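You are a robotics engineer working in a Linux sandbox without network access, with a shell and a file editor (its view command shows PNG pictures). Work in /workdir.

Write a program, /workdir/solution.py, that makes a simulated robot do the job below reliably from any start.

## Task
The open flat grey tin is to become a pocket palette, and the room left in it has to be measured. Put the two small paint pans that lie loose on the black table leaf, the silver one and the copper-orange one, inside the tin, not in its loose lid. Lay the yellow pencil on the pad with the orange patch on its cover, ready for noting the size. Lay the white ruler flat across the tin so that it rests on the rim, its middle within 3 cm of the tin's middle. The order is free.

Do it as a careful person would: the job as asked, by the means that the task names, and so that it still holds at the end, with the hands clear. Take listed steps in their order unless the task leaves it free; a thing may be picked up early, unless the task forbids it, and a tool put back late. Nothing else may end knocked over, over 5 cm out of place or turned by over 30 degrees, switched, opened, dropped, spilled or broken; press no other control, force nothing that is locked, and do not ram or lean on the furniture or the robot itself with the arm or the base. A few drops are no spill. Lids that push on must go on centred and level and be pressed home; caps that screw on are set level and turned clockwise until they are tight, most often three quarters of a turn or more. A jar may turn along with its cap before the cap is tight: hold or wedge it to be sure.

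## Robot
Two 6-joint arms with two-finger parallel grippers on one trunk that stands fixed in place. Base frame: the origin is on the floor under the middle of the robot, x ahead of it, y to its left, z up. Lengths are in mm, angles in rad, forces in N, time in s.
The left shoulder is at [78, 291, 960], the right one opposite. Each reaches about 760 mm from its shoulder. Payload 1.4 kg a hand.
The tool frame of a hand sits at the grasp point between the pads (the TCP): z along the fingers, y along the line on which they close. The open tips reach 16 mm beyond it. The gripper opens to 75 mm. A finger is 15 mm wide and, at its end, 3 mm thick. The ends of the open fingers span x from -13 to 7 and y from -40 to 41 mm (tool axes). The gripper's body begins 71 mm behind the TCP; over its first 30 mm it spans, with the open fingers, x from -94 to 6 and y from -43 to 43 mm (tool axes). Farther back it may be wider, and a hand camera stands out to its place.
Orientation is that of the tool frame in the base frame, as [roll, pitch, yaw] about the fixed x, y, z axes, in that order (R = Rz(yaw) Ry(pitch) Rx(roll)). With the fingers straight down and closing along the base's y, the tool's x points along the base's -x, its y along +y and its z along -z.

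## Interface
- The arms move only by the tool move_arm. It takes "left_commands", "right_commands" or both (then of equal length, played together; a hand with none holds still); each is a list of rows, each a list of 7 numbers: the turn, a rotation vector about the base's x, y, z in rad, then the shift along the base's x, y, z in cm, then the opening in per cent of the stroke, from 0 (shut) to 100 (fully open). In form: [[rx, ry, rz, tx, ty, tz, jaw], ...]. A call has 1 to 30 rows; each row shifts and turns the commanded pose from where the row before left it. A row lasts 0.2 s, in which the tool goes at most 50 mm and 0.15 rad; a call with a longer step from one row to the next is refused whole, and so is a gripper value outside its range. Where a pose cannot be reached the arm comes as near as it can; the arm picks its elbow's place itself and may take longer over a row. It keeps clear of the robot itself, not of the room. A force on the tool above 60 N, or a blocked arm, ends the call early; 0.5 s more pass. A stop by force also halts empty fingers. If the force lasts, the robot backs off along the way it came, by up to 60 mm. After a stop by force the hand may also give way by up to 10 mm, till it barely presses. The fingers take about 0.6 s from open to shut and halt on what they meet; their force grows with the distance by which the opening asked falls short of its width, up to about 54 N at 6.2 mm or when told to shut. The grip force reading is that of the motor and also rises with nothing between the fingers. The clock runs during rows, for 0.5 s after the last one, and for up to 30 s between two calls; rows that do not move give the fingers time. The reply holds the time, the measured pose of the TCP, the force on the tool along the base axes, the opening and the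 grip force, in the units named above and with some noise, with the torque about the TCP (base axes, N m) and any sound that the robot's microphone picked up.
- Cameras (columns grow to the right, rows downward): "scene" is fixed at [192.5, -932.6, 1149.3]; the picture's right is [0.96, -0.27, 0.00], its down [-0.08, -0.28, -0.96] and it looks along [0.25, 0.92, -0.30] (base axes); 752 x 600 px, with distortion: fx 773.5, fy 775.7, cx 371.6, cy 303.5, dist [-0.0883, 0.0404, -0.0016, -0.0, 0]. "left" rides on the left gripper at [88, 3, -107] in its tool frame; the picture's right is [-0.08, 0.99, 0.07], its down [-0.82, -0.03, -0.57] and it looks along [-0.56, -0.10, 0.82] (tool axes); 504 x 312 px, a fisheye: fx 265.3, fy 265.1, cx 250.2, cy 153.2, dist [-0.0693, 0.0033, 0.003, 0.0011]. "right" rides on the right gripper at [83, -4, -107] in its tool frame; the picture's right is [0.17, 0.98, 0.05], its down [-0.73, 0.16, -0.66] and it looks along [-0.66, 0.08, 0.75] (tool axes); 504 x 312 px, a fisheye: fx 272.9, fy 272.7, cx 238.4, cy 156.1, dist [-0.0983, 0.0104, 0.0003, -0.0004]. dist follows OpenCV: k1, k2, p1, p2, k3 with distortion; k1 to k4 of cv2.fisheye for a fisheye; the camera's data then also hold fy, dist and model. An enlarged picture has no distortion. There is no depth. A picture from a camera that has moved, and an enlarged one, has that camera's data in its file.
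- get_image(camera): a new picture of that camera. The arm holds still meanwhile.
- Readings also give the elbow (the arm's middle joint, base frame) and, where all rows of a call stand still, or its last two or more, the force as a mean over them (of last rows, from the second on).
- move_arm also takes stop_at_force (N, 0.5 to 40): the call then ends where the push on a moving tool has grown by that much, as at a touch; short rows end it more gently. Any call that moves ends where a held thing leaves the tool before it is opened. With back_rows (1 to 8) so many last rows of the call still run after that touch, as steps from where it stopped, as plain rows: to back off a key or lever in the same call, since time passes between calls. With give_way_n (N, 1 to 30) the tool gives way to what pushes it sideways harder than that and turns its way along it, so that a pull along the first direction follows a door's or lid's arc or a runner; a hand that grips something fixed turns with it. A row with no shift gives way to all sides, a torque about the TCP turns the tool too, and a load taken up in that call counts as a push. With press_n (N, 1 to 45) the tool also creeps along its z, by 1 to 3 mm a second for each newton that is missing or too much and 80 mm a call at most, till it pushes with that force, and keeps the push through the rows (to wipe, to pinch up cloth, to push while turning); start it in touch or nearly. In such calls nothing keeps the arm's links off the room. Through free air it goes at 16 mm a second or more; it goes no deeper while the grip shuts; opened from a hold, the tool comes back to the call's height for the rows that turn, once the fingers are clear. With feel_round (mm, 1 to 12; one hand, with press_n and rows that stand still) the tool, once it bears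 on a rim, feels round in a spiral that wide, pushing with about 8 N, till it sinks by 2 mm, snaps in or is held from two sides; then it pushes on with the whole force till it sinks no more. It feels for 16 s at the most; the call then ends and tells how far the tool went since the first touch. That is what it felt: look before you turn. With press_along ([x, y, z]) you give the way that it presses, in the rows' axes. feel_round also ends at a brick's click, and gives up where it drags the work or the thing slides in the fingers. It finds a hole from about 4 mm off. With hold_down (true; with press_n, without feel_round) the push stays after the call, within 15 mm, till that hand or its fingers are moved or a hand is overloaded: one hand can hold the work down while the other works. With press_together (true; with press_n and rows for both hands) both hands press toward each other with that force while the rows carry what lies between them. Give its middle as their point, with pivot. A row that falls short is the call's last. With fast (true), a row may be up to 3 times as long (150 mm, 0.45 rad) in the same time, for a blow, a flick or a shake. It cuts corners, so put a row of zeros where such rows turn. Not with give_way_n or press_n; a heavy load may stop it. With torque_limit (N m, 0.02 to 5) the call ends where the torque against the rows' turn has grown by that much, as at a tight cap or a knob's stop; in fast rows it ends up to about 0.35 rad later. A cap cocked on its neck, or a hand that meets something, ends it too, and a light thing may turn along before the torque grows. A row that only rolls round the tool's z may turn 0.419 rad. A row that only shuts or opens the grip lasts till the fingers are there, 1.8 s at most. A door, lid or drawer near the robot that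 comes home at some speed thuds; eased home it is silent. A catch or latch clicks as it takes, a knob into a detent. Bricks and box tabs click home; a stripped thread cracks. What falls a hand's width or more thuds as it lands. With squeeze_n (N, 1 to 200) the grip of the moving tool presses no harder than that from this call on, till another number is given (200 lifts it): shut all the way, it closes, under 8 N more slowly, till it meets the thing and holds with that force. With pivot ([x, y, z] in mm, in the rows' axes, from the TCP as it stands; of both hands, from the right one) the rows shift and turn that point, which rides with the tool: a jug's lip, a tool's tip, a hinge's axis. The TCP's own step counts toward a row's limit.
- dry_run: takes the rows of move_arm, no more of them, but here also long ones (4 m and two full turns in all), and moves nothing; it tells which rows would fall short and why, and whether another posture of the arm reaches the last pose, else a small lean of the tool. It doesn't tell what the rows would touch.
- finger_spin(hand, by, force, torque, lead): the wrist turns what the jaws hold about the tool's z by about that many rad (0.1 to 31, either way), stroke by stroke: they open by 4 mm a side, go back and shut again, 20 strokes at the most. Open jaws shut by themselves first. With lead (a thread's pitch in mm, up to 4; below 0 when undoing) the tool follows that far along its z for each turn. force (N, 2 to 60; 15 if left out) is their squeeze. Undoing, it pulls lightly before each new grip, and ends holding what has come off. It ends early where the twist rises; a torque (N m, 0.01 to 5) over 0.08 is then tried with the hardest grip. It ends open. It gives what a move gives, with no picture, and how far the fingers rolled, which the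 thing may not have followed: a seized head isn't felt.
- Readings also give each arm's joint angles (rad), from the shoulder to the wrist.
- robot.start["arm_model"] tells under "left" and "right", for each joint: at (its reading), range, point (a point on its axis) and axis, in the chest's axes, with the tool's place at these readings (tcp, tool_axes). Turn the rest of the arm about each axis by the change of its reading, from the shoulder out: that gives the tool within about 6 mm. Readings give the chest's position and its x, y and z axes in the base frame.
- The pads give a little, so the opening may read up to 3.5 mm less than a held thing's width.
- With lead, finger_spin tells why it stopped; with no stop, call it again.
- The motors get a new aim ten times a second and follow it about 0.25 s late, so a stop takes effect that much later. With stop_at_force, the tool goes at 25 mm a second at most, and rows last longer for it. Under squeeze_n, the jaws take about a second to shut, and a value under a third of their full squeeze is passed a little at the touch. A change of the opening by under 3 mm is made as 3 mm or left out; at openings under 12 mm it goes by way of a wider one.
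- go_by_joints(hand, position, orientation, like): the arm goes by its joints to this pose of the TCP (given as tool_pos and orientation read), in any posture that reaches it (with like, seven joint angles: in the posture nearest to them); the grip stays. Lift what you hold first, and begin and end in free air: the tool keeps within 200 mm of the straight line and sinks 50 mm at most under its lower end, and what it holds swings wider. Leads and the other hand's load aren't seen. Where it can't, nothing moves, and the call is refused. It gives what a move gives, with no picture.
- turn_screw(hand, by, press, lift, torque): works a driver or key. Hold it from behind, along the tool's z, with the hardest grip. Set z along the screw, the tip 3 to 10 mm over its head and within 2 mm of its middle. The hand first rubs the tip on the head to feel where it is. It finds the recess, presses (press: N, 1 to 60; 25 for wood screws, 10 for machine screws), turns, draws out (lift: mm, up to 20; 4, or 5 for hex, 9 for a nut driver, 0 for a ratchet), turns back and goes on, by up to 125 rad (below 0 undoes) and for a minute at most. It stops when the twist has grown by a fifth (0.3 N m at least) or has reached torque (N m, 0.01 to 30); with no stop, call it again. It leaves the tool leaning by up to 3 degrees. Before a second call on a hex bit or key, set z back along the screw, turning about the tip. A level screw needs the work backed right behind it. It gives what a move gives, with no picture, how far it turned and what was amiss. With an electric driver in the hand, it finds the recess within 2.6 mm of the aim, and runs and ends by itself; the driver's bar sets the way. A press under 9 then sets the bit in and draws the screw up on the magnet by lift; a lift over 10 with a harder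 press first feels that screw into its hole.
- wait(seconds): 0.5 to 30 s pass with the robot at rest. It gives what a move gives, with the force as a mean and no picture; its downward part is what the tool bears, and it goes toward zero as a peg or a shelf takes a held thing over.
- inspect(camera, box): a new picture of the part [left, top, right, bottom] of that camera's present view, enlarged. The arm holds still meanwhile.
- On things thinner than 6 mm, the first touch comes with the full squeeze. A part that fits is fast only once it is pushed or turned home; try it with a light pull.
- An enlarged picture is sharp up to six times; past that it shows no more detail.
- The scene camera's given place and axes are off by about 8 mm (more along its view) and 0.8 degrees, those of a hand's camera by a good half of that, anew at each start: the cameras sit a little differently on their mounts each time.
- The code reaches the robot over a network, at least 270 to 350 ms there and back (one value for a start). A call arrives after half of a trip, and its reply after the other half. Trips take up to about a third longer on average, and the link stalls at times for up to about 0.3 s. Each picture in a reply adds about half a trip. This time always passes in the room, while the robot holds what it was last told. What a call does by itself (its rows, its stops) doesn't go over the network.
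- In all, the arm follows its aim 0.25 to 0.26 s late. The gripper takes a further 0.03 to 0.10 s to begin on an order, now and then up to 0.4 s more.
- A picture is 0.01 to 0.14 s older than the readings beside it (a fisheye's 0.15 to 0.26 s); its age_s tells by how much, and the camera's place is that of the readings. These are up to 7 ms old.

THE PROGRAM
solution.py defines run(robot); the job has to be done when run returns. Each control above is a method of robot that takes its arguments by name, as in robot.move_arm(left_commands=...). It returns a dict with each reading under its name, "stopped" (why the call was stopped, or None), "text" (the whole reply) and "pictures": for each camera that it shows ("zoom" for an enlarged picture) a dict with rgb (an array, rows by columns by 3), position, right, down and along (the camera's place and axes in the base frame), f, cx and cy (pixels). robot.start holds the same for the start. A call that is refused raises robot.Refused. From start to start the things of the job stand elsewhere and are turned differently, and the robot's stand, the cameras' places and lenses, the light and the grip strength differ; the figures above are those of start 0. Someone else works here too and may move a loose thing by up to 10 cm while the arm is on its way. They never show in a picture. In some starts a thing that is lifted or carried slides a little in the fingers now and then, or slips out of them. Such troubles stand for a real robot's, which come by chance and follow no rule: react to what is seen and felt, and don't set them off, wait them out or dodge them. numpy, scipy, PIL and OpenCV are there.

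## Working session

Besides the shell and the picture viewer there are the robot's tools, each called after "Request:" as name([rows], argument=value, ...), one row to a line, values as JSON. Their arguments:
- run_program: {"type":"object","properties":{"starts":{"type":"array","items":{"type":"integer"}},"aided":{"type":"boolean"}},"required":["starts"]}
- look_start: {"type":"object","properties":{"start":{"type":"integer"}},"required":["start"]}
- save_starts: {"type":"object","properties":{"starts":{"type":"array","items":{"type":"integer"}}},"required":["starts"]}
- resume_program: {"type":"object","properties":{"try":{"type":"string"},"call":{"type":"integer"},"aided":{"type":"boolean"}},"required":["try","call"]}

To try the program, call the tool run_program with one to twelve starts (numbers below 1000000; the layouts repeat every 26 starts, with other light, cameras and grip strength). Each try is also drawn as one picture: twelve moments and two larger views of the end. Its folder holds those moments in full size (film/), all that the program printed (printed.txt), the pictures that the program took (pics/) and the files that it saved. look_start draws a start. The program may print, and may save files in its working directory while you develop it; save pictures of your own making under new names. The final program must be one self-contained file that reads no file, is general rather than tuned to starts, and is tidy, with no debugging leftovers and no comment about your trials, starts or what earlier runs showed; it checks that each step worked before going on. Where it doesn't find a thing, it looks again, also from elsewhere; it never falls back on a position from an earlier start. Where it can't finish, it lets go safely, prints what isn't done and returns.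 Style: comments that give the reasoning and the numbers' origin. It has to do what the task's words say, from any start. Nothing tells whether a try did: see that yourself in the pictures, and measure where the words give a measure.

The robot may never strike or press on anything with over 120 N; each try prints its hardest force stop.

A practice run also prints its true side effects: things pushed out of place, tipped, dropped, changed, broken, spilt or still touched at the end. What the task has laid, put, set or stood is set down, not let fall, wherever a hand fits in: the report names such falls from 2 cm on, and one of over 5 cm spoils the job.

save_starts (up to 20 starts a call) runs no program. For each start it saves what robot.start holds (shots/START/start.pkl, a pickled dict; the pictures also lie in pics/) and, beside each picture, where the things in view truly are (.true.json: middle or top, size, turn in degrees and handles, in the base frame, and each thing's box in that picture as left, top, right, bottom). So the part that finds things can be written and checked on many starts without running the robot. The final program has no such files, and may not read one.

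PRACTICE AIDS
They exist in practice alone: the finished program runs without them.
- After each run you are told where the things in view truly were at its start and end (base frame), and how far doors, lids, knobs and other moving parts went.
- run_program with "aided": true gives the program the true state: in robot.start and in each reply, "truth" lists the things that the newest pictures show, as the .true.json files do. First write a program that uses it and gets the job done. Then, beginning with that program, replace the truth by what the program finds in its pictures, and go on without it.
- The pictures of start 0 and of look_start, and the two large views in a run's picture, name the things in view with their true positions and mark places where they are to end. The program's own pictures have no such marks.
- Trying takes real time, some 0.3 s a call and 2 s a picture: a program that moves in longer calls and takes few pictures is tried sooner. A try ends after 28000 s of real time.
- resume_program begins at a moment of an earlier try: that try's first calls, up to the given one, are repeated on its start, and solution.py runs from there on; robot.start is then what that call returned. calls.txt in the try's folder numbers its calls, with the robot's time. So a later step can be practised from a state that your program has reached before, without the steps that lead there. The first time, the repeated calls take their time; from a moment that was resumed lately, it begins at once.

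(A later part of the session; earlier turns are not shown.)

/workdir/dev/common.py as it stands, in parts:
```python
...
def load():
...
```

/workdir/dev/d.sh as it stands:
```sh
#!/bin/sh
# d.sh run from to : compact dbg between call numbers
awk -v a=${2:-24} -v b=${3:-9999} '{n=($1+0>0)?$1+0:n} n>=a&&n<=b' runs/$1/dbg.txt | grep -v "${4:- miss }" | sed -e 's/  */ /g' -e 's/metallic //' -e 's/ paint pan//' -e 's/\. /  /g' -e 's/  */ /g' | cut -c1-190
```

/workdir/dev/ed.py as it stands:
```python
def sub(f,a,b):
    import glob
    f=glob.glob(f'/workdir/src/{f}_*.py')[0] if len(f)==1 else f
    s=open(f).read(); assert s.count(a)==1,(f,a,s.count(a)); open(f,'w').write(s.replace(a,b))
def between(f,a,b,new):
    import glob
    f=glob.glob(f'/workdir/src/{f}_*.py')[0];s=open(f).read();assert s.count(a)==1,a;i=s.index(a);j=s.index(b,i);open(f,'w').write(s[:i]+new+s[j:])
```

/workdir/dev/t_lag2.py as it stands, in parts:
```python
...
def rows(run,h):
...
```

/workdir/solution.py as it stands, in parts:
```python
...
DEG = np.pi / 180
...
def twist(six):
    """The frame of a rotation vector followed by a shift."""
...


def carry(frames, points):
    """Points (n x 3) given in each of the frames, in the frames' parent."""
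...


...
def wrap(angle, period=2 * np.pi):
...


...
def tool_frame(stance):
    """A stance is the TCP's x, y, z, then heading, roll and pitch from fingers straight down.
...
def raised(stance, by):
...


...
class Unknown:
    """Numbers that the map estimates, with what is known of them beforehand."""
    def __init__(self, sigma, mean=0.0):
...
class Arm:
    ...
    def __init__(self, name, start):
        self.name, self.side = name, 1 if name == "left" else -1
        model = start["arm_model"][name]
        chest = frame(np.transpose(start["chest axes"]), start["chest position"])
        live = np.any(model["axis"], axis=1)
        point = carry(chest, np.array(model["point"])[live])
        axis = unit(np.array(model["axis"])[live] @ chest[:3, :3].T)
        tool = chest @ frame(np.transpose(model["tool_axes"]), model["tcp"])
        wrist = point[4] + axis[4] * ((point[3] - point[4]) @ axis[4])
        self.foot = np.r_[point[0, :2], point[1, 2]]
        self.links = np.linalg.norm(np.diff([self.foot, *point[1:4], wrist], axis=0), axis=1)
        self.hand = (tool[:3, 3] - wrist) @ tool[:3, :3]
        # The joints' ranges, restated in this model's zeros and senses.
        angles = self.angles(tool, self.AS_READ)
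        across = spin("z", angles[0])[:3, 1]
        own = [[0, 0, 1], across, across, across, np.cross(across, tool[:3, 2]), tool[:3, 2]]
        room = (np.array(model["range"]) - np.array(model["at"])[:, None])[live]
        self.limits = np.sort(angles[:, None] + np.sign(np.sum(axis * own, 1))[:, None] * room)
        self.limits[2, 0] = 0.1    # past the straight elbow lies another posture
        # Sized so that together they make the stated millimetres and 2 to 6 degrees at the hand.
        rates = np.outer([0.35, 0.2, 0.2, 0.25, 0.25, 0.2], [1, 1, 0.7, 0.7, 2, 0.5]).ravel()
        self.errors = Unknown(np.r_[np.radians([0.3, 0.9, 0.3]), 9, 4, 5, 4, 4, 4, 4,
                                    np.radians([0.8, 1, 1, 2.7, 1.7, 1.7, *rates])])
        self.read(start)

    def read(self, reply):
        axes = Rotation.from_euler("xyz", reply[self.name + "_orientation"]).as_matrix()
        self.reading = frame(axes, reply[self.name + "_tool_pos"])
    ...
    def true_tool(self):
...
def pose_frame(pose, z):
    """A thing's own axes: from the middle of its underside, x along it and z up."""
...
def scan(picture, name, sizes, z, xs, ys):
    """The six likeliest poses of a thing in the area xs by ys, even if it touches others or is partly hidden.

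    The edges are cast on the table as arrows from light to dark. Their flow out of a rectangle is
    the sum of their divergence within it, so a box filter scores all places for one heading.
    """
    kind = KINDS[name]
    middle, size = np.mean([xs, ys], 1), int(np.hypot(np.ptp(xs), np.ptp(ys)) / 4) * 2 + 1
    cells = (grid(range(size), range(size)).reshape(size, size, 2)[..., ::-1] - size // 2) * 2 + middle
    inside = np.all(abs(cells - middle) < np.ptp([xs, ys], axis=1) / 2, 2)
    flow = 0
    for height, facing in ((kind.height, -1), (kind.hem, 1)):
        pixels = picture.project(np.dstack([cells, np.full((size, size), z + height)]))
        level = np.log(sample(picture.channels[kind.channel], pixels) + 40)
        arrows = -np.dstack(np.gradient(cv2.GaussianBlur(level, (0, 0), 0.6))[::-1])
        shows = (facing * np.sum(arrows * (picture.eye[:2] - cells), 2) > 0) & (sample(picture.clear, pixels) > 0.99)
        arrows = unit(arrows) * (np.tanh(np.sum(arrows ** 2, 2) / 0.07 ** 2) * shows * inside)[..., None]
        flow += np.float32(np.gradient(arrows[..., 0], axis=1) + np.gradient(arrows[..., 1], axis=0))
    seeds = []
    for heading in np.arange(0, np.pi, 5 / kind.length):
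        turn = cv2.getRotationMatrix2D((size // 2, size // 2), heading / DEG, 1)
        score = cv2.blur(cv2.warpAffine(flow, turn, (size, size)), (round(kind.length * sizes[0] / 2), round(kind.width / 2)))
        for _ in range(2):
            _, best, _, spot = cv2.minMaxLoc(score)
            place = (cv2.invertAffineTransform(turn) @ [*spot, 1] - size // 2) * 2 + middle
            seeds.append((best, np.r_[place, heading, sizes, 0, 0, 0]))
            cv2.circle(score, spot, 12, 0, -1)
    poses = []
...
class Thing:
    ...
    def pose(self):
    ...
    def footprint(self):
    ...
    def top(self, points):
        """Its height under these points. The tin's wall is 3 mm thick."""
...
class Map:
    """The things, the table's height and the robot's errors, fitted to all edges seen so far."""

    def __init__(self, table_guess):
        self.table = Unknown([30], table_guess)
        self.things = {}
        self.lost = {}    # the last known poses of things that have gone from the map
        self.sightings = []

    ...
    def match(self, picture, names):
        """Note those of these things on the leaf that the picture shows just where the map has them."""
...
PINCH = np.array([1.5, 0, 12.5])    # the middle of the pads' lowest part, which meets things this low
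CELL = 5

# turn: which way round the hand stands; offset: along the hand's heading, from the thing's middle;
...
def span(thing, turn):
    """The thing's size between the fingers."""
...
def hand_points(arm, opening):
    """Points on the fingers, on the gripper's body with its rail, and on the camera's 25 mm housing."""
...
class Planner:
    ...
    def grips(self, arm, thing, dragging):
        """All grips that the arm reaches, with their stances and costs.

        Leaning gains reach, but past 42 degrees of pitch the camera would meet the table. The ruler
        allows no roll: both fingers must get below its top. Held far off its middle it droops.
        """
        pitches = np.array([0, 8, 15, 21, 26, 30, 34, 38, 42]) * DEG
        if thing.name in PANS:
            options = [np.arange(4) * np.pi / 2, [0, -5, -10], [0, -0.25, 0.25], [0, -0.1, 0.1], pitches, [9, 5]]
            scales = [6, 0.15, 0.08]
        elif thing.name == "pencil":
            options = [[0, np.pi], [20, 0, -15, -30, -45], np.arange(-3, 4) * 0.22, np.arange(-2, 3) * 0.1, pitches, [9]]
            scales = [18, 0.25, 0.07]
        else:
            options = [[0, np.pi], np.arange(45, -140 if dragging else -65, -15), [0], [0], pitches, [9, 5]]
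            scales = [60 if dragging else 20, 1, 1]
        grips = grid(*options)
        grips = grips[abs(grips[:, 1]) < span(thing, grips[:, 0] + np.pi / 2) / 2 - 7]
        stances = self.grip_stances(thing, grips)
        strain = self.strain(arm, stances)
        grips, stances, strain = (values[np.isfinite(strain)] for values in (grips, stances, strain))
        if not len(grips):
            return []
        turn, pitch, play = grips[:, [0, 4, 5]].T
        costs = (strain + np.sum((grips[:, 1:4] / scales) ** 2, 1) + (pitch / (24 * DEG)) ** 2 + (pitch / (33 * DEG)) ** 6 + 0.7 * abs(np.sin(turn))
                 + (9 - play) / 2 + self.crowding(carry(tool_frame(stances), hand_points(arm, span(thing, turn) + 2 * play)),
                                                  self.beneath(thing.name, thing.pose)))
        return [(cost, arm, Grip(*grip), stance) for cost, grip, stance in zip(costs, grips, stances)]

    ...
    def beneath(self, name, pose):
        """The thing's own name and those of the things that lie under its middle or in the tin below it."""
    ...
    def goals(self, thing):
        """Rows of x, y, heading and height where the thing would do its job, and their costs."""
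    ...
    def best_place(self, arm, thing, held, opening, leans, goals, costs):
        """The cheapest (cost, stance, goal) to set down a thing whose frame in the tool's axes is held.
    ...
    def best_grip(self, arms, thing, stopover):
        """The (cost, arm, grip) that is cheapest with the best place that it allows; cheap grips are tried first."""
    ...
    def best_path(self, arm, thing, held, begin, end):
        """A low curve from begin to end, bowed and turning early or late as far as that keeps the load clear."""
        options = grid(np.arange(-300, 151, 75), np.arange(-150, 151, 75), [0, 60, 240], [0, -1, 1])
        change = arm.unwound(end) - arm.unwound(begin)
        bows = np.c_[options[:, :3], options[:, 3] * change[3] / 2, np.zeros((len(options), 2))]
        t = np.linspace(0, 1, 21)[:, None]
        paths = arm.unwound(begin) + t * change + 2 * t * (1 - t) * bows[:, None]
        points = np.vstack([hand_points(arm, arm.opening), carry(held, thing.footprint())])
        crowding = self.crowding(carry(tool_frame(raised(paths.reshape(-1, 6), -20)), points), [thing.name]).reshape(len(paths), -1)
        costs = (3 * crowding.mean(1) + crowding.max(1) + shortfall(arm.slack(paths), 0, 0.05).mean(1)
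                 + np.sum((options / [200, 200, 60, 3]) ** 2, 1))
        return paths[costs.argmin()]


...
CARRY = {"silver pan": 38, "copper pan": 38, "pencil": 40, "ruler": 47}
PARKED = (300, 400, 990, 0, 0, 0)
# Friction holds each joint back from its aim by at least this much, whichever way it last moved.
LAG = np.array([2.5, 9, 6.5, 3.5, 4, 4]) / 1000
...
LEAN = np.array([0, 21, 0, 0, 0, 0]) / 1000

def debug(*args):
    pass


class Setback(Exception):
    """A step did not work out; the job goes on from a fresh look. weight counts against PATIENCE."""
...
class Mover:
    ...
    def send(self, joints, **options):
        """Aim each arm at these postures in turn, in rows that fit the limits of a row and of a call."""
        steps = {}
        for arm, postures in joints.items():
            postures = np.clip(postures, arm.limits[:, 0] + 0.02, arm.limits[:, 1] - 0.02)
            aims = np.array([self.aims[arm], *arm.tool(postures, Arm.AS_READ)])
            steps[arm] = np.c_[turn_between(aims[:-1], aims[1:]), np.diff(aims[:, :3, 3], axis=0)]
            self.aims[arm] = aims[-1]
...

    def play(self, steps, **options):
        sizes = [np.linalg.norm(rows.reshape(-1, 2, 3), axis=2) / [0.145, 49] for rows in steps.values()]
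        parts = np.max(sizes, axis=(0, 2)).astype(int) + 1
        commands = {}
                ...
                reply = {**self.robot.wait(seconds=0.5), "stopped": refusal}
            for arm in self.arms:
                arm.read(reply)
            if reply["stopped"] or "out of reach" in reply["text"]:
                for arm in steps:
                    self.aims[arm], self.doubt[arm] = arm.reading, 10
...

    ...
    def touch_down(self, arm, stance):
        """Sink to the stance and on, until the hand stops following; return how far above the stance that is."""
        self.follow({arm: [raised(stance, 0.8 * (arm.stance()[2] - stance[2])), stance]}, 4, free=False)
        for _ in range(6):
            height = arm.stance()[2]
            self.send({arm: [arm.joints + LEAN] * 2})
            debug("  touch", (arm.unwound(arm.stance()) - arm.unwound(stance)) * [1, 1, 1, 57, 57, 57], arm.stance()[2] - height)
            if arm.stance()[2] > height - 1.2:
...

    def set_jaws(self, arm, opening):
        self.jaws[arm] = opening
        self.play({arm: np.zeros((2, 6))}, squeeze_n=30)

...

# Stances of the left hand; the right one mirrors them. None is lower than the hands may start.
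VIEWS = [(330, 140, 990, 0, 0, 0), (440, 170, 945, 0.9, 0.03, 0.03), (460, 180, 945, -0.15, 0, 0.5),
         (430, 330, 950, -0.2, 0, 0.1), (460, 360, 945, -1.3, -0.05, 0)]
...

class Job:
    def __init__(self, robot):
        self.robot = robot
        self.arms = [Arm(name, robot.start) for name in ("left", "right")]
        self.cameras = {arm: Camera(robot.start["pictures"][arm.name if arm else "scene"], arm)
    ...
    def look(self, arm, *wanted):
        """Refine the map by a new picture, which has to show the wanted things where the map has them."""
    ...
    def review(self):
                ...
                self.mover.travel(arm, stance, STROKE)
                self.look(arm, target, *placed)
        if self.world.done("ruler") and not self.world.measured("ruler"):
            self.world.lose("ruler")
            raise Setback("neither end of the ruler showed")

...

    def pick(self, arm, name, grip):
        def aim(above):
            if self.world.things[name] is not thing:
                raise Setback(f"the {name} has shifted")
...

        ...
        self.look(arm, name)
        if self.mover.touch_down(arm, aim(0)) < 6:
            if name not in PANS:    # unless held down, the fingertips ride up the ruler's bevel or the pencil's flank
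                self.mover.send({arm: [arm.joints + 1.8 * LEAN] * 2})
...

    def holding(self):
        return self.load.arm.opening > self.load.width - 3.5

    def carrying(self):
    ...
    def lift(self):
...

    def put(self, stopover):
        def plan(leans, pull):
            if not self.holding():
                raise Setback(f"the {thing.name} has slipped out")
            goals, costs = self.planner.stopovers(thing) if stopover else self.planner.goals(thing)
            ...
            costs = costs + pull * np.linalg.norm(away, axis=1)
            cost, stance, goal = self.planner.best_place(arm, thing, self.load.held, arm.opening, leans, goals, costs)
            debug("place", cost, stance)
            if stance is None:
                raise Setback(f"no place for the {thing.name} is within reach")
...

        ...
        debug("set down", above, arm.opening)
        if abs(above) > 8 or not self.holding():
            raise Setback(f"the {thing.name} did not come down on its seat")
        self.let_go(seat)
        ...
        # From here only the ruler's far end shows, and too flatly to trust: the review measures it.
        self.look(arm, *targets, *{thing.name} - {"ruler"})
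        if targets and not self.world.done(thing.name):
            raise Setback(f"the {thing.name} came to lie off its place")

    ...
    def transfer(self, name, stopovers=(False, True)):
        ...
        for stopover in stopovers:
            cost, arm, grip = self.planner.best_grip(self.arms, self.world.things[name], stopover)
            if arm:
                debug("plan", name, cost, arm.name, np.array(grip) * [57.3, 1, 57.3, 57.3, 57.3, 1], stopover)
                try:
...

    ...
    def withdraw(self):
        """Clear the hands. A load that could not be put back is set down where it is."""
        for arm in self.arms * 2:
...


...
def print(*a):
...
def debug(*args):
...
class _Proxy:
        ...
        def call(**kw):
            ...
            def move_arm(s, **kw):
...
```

```bash
cd /workdir && sh dev/d.sh 018_start28 78 999 | cut -c1-170 | head -130
```

```text
78 TRUE pencil [ 675 -200 824 32 4.] -> [ 678 -206 786 32 4.]
79 TRUE pencil [ 678 -206 786 32 4.] -> [ 679 -206 785 32 23.]
79 touch [-0.3 3.4 2.1 0.3 -0 -0.2] -0.9
81 TRUE pencil [ 679 -206 785 32 23.] -> [ 678 -205 785 32 0.]
84 look right z785.3 play 1.4 3
86 look right z785.3 play 0.0 0
88 look right z785.4 play 1.4 4
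88 candidate pad [638.8 -46.8 0 1 1 -0 -0 0 ] 1.0 0.89 2
88 found pad [641.7 -47 1.2 100.8 100.7 -0 -0 0 ]
88 plan pencil 5.56 right [ 0 -15 0 0 38 9.] False
90 seek pencil 1.0 1.0 [2 2]
90 NUDGED pencil 3.66
90 look right z786.3 play 1.2 2 pencil[ 672.1 -194.8 31.9 99.7 99.7 0 0 -0 ]
SETBACK the pencil has shifted
90 plan pencil 7.21 right [ 0 -15 -12.6 0 34 9 ] False
92 seek pencil 1.0 1.0 [2 2]
92 look right z786.5 play 1.6 6 pencil[ 676.4 -198.1 31.5 101.2 99 0 0 0 ]
94 seek pencil 1.0 0.98 [2 2]
94 look right z786.7 play 1.1 5 pencil[ 677 -198 31.5 101.6 98.4 0 0 0 ]
96 touch [-1.4 3.9 0.5 0.3 -0.1 -0.3] -1.72
97 touch [-1.6 4.5 0.6 0.5 -0 -0.4] 0.04
98 touch [-1.5 4.2 0 0.3 0.1 -0.5] firm
99 TRUE pencil [ 678 -205 785 32 0.] -> [ 680 -206 786 19 20.]
99 gripped -0.07 5.5
100 TRUE pencil [ 680 -206 786 19 20.] -> [ 676 -204 818 19 20.]
101 look right z786.6 play 1.8 4
101 place 1.45 [614.1 -61.7 815 0.3 -0 0.6]
102 TRUE pencil [ 676 -204 818 19 20.] -> [637 -64 827 16 20.]
103 seek pad 1.0 0.85 [2 2]
103 look right z787.7 play 3.1 4 pad[641.3 -46.9 1.2 100.6 100.5 -0 -0 -0 ]
103 place 1.45 [614 -62.2 816.1 0.3 -0 0.6]
104 TRUE pencil [637 -64 827 16 20.] -> [636 -62 796 16 20.]
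105 touch [ 1.9 -0.4 -0.5 0 0.1 0.2] -0.42
105 set down -0.48 5.5
107 TRUE pencil [636 -62 796 16 20.] -> [636 -61 796 16 4.]
108 TRUE pencil [636 -61 796 16 4.] -> [636 -60 796 16 0.]
108 left at [633 -57.9 16.3]
109 seek pencil 1.0 0.81 [1 2]
109 seek pad 1.0 0.83 [2 2]
109 look right z787.1 play 1.5 5 pad[641.8 -46.5 1.2 101 101.3 -0 -0 -0 ] pencil[634.9 -57.2 16.4 101.4 99.1 11.5 0 -0 ]
109 plan ruler 17.89 left [180 -60 0 0 42 9.] False
111 TRUE white ruler [768 333 783 -2 0.] -> [682 383 783 -2 0.]
112 seek ruler None None None
112 look left z786.9 play 0.6 1
SETBACK the ruler did not show where expected
114 look left z786.9 play 0.9 3
114 candidate ruler [670 381.4 3.1 1 1 0 0 0 ] 1.0 0.79 0
116 look left z786.9 play 1.2 2
116 candidate ruler [673.4 384.2 3.1 1 1 0 0 0 ] 1.0 1.0 1
116 found ruler [673.4 383.2 177.8 100 100.4 -0 0 -0 ]
116 plan ruler 5.43 left [180 -15 0 0 34 9.] False
118 seek ruler 1.0 0.67 [1 2]
118 look left z786.9 play 0.8 4 ruler[673.8 383 177.7 100 100.1 -0 0 -0 ]
120 seek ruler 1.0 0.73 [1 2]
120 look left z786.8 play 0.9 3 ruler[673.9 382.9 177.7 100.1 100 -0 0 -0 ]
122 touch [-1.7 1 0.8 -0 -0.1 -0.7] -3.72
123 touch [-1.7 1.1 0.5 0.1 -0.1 -0.9] -0.32
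124 touch [-1.7 0.8 0.5 0.1 -0.1 -1 ] firm
125 TRUE white ruler [682 383 783 -2 0.] -> [682 385 783 -3 0.]
125 gripped 0.11 30.9
126 TRUE white ruler [682 385 783 -3 0.] -> [681 385 826 -3 0.]
126 INJECT slide ruler [ 9.1 -2.6 3.6]
127 look left z786.8 play 0.4 2
127 place 2.03 [621.6 147.7 826 -0.7 -0 0.6]
128 TEXT ['stopped in row 15 (left hand): the held thing left the tool; the commanded pose is now the measured one'] stopped in row 15 (left hand): the held thing left th
128 TRUE white ruler [681 385 826 -3 0.] -> [661 295 787 -13 2.]
SETBACK a move ended early (stopped in row 15 (left hand): the held thing left the tool; the commanded pose is now the measured one)
130 look left z786.7 play 0.9 3
130 candidate ruler [654.6 295.8 2.9 1 1 4.3 0 -0 ] 1.0 0.64 0
132 look left z786.7 play 0.9 2
132 candidate ruler [652.9 295.8 2.9 1 1 4.3 0 -0 ] 1.0 0.98 1
132 found ruler [653.2 295.6 167.5 99.8 100.8 4.1 1.8 -1.5]
132 plan ruler 11.52 left [180 -15 0 0 30 9.] False
134 seek ruler 1.0 0.67 [1 2]
134 look left z786.6 play 1.0 5 ruler[653.2 295.4 167.4 99.7 100.5 4.3 1.7 -1.3]
136 seek ruler 1.0 0.73 [1 2]
136 look left z786.4 play 0.7 5 ruler[653.4 295.3 167.4 99.8 100.5 4.2 1.7 -1.2]
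138 touch [1.2 1.5 2.7 0.2 0 0.5] -1.4
139 touch [ 0.8 1.8 1.5 0.1 -0 0.5] -1.29
140 touch [ 0.1 2.1 -1.2 0.3 -0 0.4] -2.69
141 touch [-0.2 2.6 -2.7 0.3 -0.1 0.3] -1.49
142 touch [-0.2 3 -2.7 0.3 -0.1 0.3] 0.0
143 touch [-0.1 3 -3.2 0.3 -0.2 0.2] firm
144 TRUE white ruler [661 295 787 -13 2.] -> [663 298 787 -12 2.]
144 gripped -3.21 30.9
145 TEXT ['stopped in row 8 (left hand): the held thing left the tool; the commanded pose is now the measured one'] stopped in row 8 (left hand): the held thing left the 
145 TRUE white ruler [663 298 787 -12 2.] -> [660 297 787 -13 2.]
SETBACK a move ended early (stopped in row 8 (left hand): the held thing left the tool; the commanded pose is now the measured one)
147 look left z786.3 play 0.9 3
149 look left z786.3 play 0.8 1
149 candidate ruler [652.8 297.5 2.9 1 1 4.4 0 -0 ] 1.0 0.98 1
149 found ruler [652.4 297.7 167.6 99.9 100.8 3.9 1.8 -1.6]
149 plan ruler 13.96 left [180 15 0 0 38 9.] False
151 seek ruler 1.0 0.58 [1 2]
151 look left z786.2 play 0.5 5 ruler[652.2 297.2 167.5 99.9 100.6 4.3 1.7 -1.3]
153 seek ruler 1.0 0.65 [1 2]
153 look left z786.2 play 0.4 2 ruler[652.2 297.2 167.5 99.8 100.4 4.4 1.7 -1.2]
155 touch [0.9 1 3.7 0.1 0.1 0.3] -1.3
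156 touch [1.1 1.1 2.4 0.1 0.1 0.3] -1.3
157 touch [1 1.5 0.7 0.1 0.1 0.3] -1.69
158 touch [ 1 1.6 -0.2 0.1 0.1 0.3] -0.9
159 touch [ 0.5 1.6 -4.2 -0 -0.1 0.1] firm
160 TRUE white ruler [660 297 787 -13 2.] -> [661 299 787 -12 2.]
160 gripped -3.97 30.9
161 TRUE white ruler [661 299 787 -12 2.] -> [660 299 830 -12 1.]
162 look left z786.2 play 1.3 2
162 place 2.14 [641.7 135.2 821.4 -0.4 0 0.6]
163 TRUE white ruler [660 299 830 -12 1.] -> [640 140 837 -19 0.]
164 seek tin 1.0 0.44 [1 2]
164 look left z786.2 play 0.9 3 tin[632.4 138.6 179.8 100.4 100.9 0 0 0 ]
164 place 2.21 [641.8 135.2 821.5 -0.4 0 0.6]
165 TRUE white ruler [640 140 837 -19 0.] -> [640 139 807 -20 0.]
166 TRUE white ruler [640 139 807 -20 0.] -> [639 139 804 -20 0.]
166 touch [-0.9 1.3 -1.7 0.1 -0 -0.2] -3.29
167 touch [-0.7 1.4 -1.7 0.2 -0 -0.1] 0.0
167 set down -1.71 30.9
168 TRUE silver [611 143 791 -90 0.] -> [614 142 791 -90 0.]
168 TRUE white ruler [639 139 804 -20 0.] -> [641 139 804 -20 1.]
168 TRUE grey flat tin [639 138 790 -90 0.] -> [642 138 790 -90 0.]
169 TRUE silver [614 142 791 -90 0.] -> [615 144 791 -89 0.]
169 TRUE copper [667 139 792 -90 1.] -> [670 143 791 -90 0.]
169 TRUE white ruler [641 139 804 -20 1.] -> [641 140 800 -19 0.]
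169 TRUE grey flat tin [642 138 790 -90 0.] -> [643 140 790 -90 0.]
170 left at [633.3 139.9 160.1]
171 seek tin 0.97 0.52 [1 2]
171 look left z786.3 play 0.8 4 tin[635.4 140.5 180 100 100.5 0 0 0 ]
174 seek pencil 1.0 1.0 [2 2]
174 seek pad 1.0 0.89 [2 2]
174 look right z786.3 play 0.8 3 pad[641.8 -46 1.1 101.3 101.7 -0 -0 -0 ] pencil[635.3 -56.8 16.1 100.2 98 11.5 0 0 ]
177 seek ruler 1.0 0.85 [1 2]
```

```bash
cd /workdir && cat > dev/final.py <<'E'
import glob,re,ast
s=''.join(open(f).read() for f in sorted(glob.glob('/workdir/src/[a-y]_*.py')))
s=s.replace('def debug(*args):\n    pass\n\n\n','')
s=''.join(l for l in s.splitlines(True) if not re.match(r'\s*debug\(',l))
assert 'debug' not in s
t=ast.parse(s)
open('/workdir/solution.py','w').write(s)
print(len(s.splitlines()),'lines')
for i,l in enumerate(s.splitlines(),1):
    if len(l)>120 or l!=l.rstrip(): print(i,len(l),l)
words=re.findall(r'\w+',s)
from collections import Counter
c=Counter(words)
names=set()
for n in ast.walk(t):
    if isinstance(n,(ast.FunctionDef,ast.ClassDef)): names.add(n.name)
    if isinstance(n,ast.Attribute) and isinstance(n.ctx,ast.Store): names.add(n.attr)
    if isinstance(n,ast.alias): names.add(n.asname or n.name)
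for n in t.body:
    if isinstance(n,ast.Assign):
        names|={x.id for x in ast.walk(n) if isinstance(x,ast.Name) and isinstance(x.ctx,ast.Store)}
print('used once:',[n for n in names if c[n]==1])
for f in ast.walk(t):
    if isinstance(f,ast.FunctionDef):
        st={x.id for x in ast.walk(f) if isinstance(x,ast.Name) and isinstance(x.ctx,ast.Store)}|{a.arg for a in f.args.args}
        ld={x.id for x in ast.walk(f) if isinstance(x,ast.Name) and isinstance(x.ctx,ast.Load)}
        u=st-ld-{'_','self'}
        if u: print('unused in',f.name,u)
E
python dev/final.py; python -m pyflakes solution.py 2>&1 | head -3; python -m pycodestyle --max-line-length=120 solution.py 2>&1 | head -3
```

```text
1556 lines
364 121         tool = self.frame @ np.linalg.inv(twist(self.camera.error.value) @ self.camera.mount) if own else arm.true_tool()
690 126         score = cv2.blur(cv2.warpAffine(flow, turn, (size, size)), (round(kind.length * sizes[0] / 2), round(kind.width / 2)))
698 123         if all(np.hypot(np.linalg.norm((pose - other)[:2]), 40 * wrap(pose[2] - other[2], np.pi)) > 15 for other in poses):
1018 121         spot = carry(pose_frame(thing.pose, self.world.z), np.c_[np.cos(turn), np.sin(turn), 0 * turn] * offset[:, None])
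1034 121             options = [[0, np.pi], [20, 0, -15, -30, -45], np.arange(-3, 4) * 0.22, np.arange(-2, 3) * 0.1, pitches, [9]]
1047 148         costs = (strain + np.sum((grips[:, 1:4] / scales) ** 2, 1) + (pitch / (24 * DEG)) ** 2 + (pitch / (33 * DEG)) ** 6 + 0.7 * abs(np.sin(turn))
1048 125                  + (9 - play) / 2 + self.crowding(carry(tool_frame(stances), hand_points(arm, span(thing, turn) + 2 * play)),
1112 129         tools, ignoring = tool_frame(stances[kept]), self.beneath(thing.name, np.r_[goals[goal[kept[0]], :3], 1, 1, goals[0, 3]])
1141 132         crowding = self.crowding(carry(tool_frame(raised(paths.reshape(-1, 6), -20)), points), [thing.name]).reshape(len(paths), -1)
1199 121                 reply = self.robot.move_arm(**{key: rows[first:first + 30] for key, rows in commands.items()}, **options)
used once: []
unused in put {'cost'}
unused in transfer {'cost'}
unused in plan {'cost'}
python3.13: No module named pyflakes
python3.13: No module named pycodestyle
```

```bash
cd /workdir && python - <<'E'
import sys; sys.path.insert(0,'dev')
from ed import *
sub('a','''        self.read(start)

''','''        self.read(start)
        self.lens = carry(np.linalg.inv(self.reading), [start["pictures"][name]["position"]])[0]

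''')
sub('e','''        for arm in self.arms:
            arm.lens = self.cameras[arm].mount[:3, 3]
        self.world = Map(780)
''','''        self.world = Map()
''')
sub('c','''    def __init__(self, table_guess):
        self.table = Unknown([30], table_guess)
''','''    def __init__(self):
        self.table = Unknown([30], 780)    # a usual table's height, only to begin the fit from
''')
sub('b','''        tool = self.frame @ np.linalg.inv(twist(self.camera.error.value) @ self.camera.mount) if own else arm.true_tool()
''','''        mount = twist(self.camera.error.value) @ self.camera.mount
        tool = self.frame @ np.linalg.inv(mount) if own else arm.true_tool()
''')
sub('b','''    seeds = []
    for heading''','''    seeds, box = [], (round(kind.length * sizes[0] / 2), round(kind.width / 2))
    for heading''')
sub('b','''(size, size)), (round(kind.length * sizes[0] / 2), round(kind.width / 2)))''','''(size, size)), box)''')
sub('b','''        if all(np.hypot(np.linalg.norm((pose - other)[:2]), 40 * wrap(pose[2] - other[2], np.pi)) > 15 for other in poses):
''','''        if all(np.linalg.norm([*(pose - other)[:2], 40 * wrap(pose[2] - other[2], np.pi)]) > 15 for other in poses):
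''')
sub('b','''    The edges are cast on the table as arrows from light to dark. Their flow out of a rectangle is
    the sum of their divergence within it, so a box filter scores all places for one heading.
''','''    The edges are cast on the table, in cells of 2 mm, as arrows from light to dark. Their flow out of a
    rectangle is the sum of their divergence within it, so a box filter scores all places for one heading.
''')
sub('d','''        spot = carry(pose_frame(thing.pose, self.world.z), np.c_[np.cos(turn), np.sin(turn), 0 * turn] * offset[:, None])
''','''        own = np.c_[offset * np.cos(turn), offset * np.sin(turn), 0 * turn]
        spot = carry(pose_frame(thing.pose, self.world.z), own)
''')
sub('d','''            options = [[0, np.pi], [20, 0, -15, -30, -45], np.arange(-3, 4) * 0.22, np.arange(-2, 3) * 0.1, pitches, [9]]
''','''            skews, rolls = np.arange(-3, 4) * 0.22, np.arange(-2, 3) * 0.1
            options = [[0, np.pi], [20, 0, -15, -30, -45], skews, rolls, pitches, [9]]
''')
sub('d','''        allows no roll: both fingers must get below its top. Held far off its middle it droops.
''','''        allows no roll: both fingers must get below its top. Held far off its middle it droops.
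        options lists the choices for each field of Grip; scales the offset, skew and roll that cost 1.
''')
between('d','''        costs = (strain + np.sum(''','''        return [(cost, arm, Grip''','''        hands = carry(tool_frame(stances), hand_points(arm, span(thing, turn) + 2 * play))
        costs = (strain + self.crowding(hands, self.beneath(thing.name, thing.pose))
                 + np.sum((grips[:, 1:4] / scales) ** 2, 1) + (pitch / (24 * DEG)) ** 2 + (pitch / (33 * DEG)) ** 6
                 + 0.7 * abs(np.sin(turn)) + (9 - play) / 2)
''')
sub('d','''        tools, ignoring = tool_frame(stances[kept]), self.beneath(thing.name, np.r_[goals[goal[kept[0]], :3], 1, 1, goals[0, 3]])
''','''        tools = tool_frame(stances[kept])
        ignoring = self.beneath(thing.name, np.insert(goals[goal[kept[0]]], 3, [1, 1]))
''')
sub('d','''        points = np.vstack([hand_points(arm, arm.opening), carry(held, thing.footprint())])
        crowding = self.crowding(carry(tool_frame(raised(paths.reshape(-1, 6), -20)), points), [thing.name]).reshape(len(paths), -1)
''','''        points = np.vstack([hand_points(arm, arm.opening), carry(held, thing.footprint())])
        sagging = tool_frame(raised(paths.reshape(-1, 6), -20))
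        crowding = self.crowding(carry(sagging, points), [thing.name]).reshape(len(paths), -1)
''')
sub('d','''CELL = 5
''','''CELL = 5    # of the chart of free room
''')
sub('e','''            try:
                reply = self.robot.move_arm(**{key: rows[first:first + 30] for key, rows in commands.items()}, **options)
''','''            call = {key: rows[first:first + 30] for key, rows in commands.items()}
            try:
                reply = self.robot.move_arm(**call, **options)
''')
sub('e','''        """Aim each arm at these postures in turn, in rows that fit the limits of a row and of a call."""''','''        """Aim each arm at these postures in turn."""''')
sub('e','''    def play(self, steps, **options):
''','''    def play(self, steps, **options):
        """Make each arm's steps (turn and shift), split to stay under 0.15 rad and 50 mm a row, 30 rows a call."""
''')
sub('e','''PARKED = (300, 400, 990, 0, 0, 0)
''','''PARKED = (300, 400, 990, 0, 0, 0)    # high and outboard of the shoulder: clear of the other arm's way
''')
sub('e','''        """Sink to the stance and on, until the hand stops following; return how far above the stance that is."""
''','''        """Sink to the stance and on, until the hand stops following; return how far above the stance that is.

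        Friction drowns a light touch in the force reading, so contact is when LEAN gains under a quarter
        of its free 5 mm.
        """
''')
sub('e','''    def set_jaws(self, arm, opening):
''','''    def set_jaws(self, arm, opening):
        """30 N keeps the ruler from drooping about the pinch; all four things are rigid."""
''')
sub('e','''# Stances of the left hand; the right one mirrors them. None is lower than the hands may start.
''','''# Stances of the left hand for the survey; the right one mirrors them. They cover the leaf from well above
# all that stands on it, and differ in every joint, which sets the joints' errors apart.
''')
sub('e','''class Job:
''','''class Job:
    """Surveys the leaf, then moves one thing after another until a review finds all four in place."""

''')
sub('e','''                self.look(arm, target, *placed)
''','''                self.look(arm, target, *placed)
                if not all(map(self.world.done, placed)):
                    raise Setback(f"something lies off its place at the {target}")
''')
sub('e','''    def pick(self, arm, name, grip):
''','''    def pick(self, arm, name, grip):
        """Look from 50 and from 24 mm up, since the thing may have been moved; feel for its seat, shut and lift."""
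''')
sub('e','''        if self.mover.touch_down(arm, aim(0)) < 6:
''','''        if self.mover.touch_down(arm, aim(0)) < 6:    # higher than half a pan, a finger has landed on something
''')
sub('e','''    def holding(self):
''','''    def holding(self):
        """Empty fingers shut by at least the 5.5 mm at which they hold the pencil."""
''')
sub('e','''    def put(self, stopover):
        def plan(leans, pull):
''','''    def put(self, stopover):
        """Carry the load over its place, look at that again, set it down by feel and see that it lies right."""
        def plan(leans, pull):    # pull: the cost of each mm that the load still has to go
''')
sub('e','''            cost, stance, goal = self.planner.best_place(arm, thing, self.load.held, arm.opening, leans, goals, costs)
            debug("place", cost, stance)
''','''            _, stance, goal = self.planner.best_place(arm, thing, self.load.held, arm.opening, leans, goals, costs)
            debug("place", _, stance)
''')
sub('e','''        if abs(above) > 8 or not self.holding():
''','''        if abs(above) > 8 or not self.holding():    # the other pan or the rim would stop it 12 mm or more too high
''')
sub('e','''            cost, arm, grip = self.planner.best_grip(self.arms, self.world.things[name], stopover)
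''','''            _, arm, grip = self.planner.best_grip(self.arms, self.world.things[name], stopover)
''')
sub('e','''debug("plan", name, cost,''','''debug("plan", name, _,''')
sub('e','''        """Clear the hands. A load that could not be put back is set down where it is."""''','''        """Clear the hands, in two goes each. A load that could not be put back is set down where it is."""''')
sub('e','''        self.look(arm, *targets, *{thing.name} - {"ruler"})
''','''        self.look(arm, *targets, *([] if thing.name == "ruler" else [thing.name]))
''')
E
python dev/final.py; tail -c 200 solution.py | cat -A | tail -4
```

```text
1577 lines
used once: []
$
$
def run(robot):$
    Job(robot).work()$
```

```bash
cd /workdir && python - <<'E'
import sys; sys.path.insert(0,'dev')
from ed import *
sub('e','30 N keeps the ruler from drooping about the pinch; all four things are rigid.','30 N, about half the full grip, is ample for these light and rigid things.')
E
python dev/final.py
```

```text
1577 lines
used once: []
```

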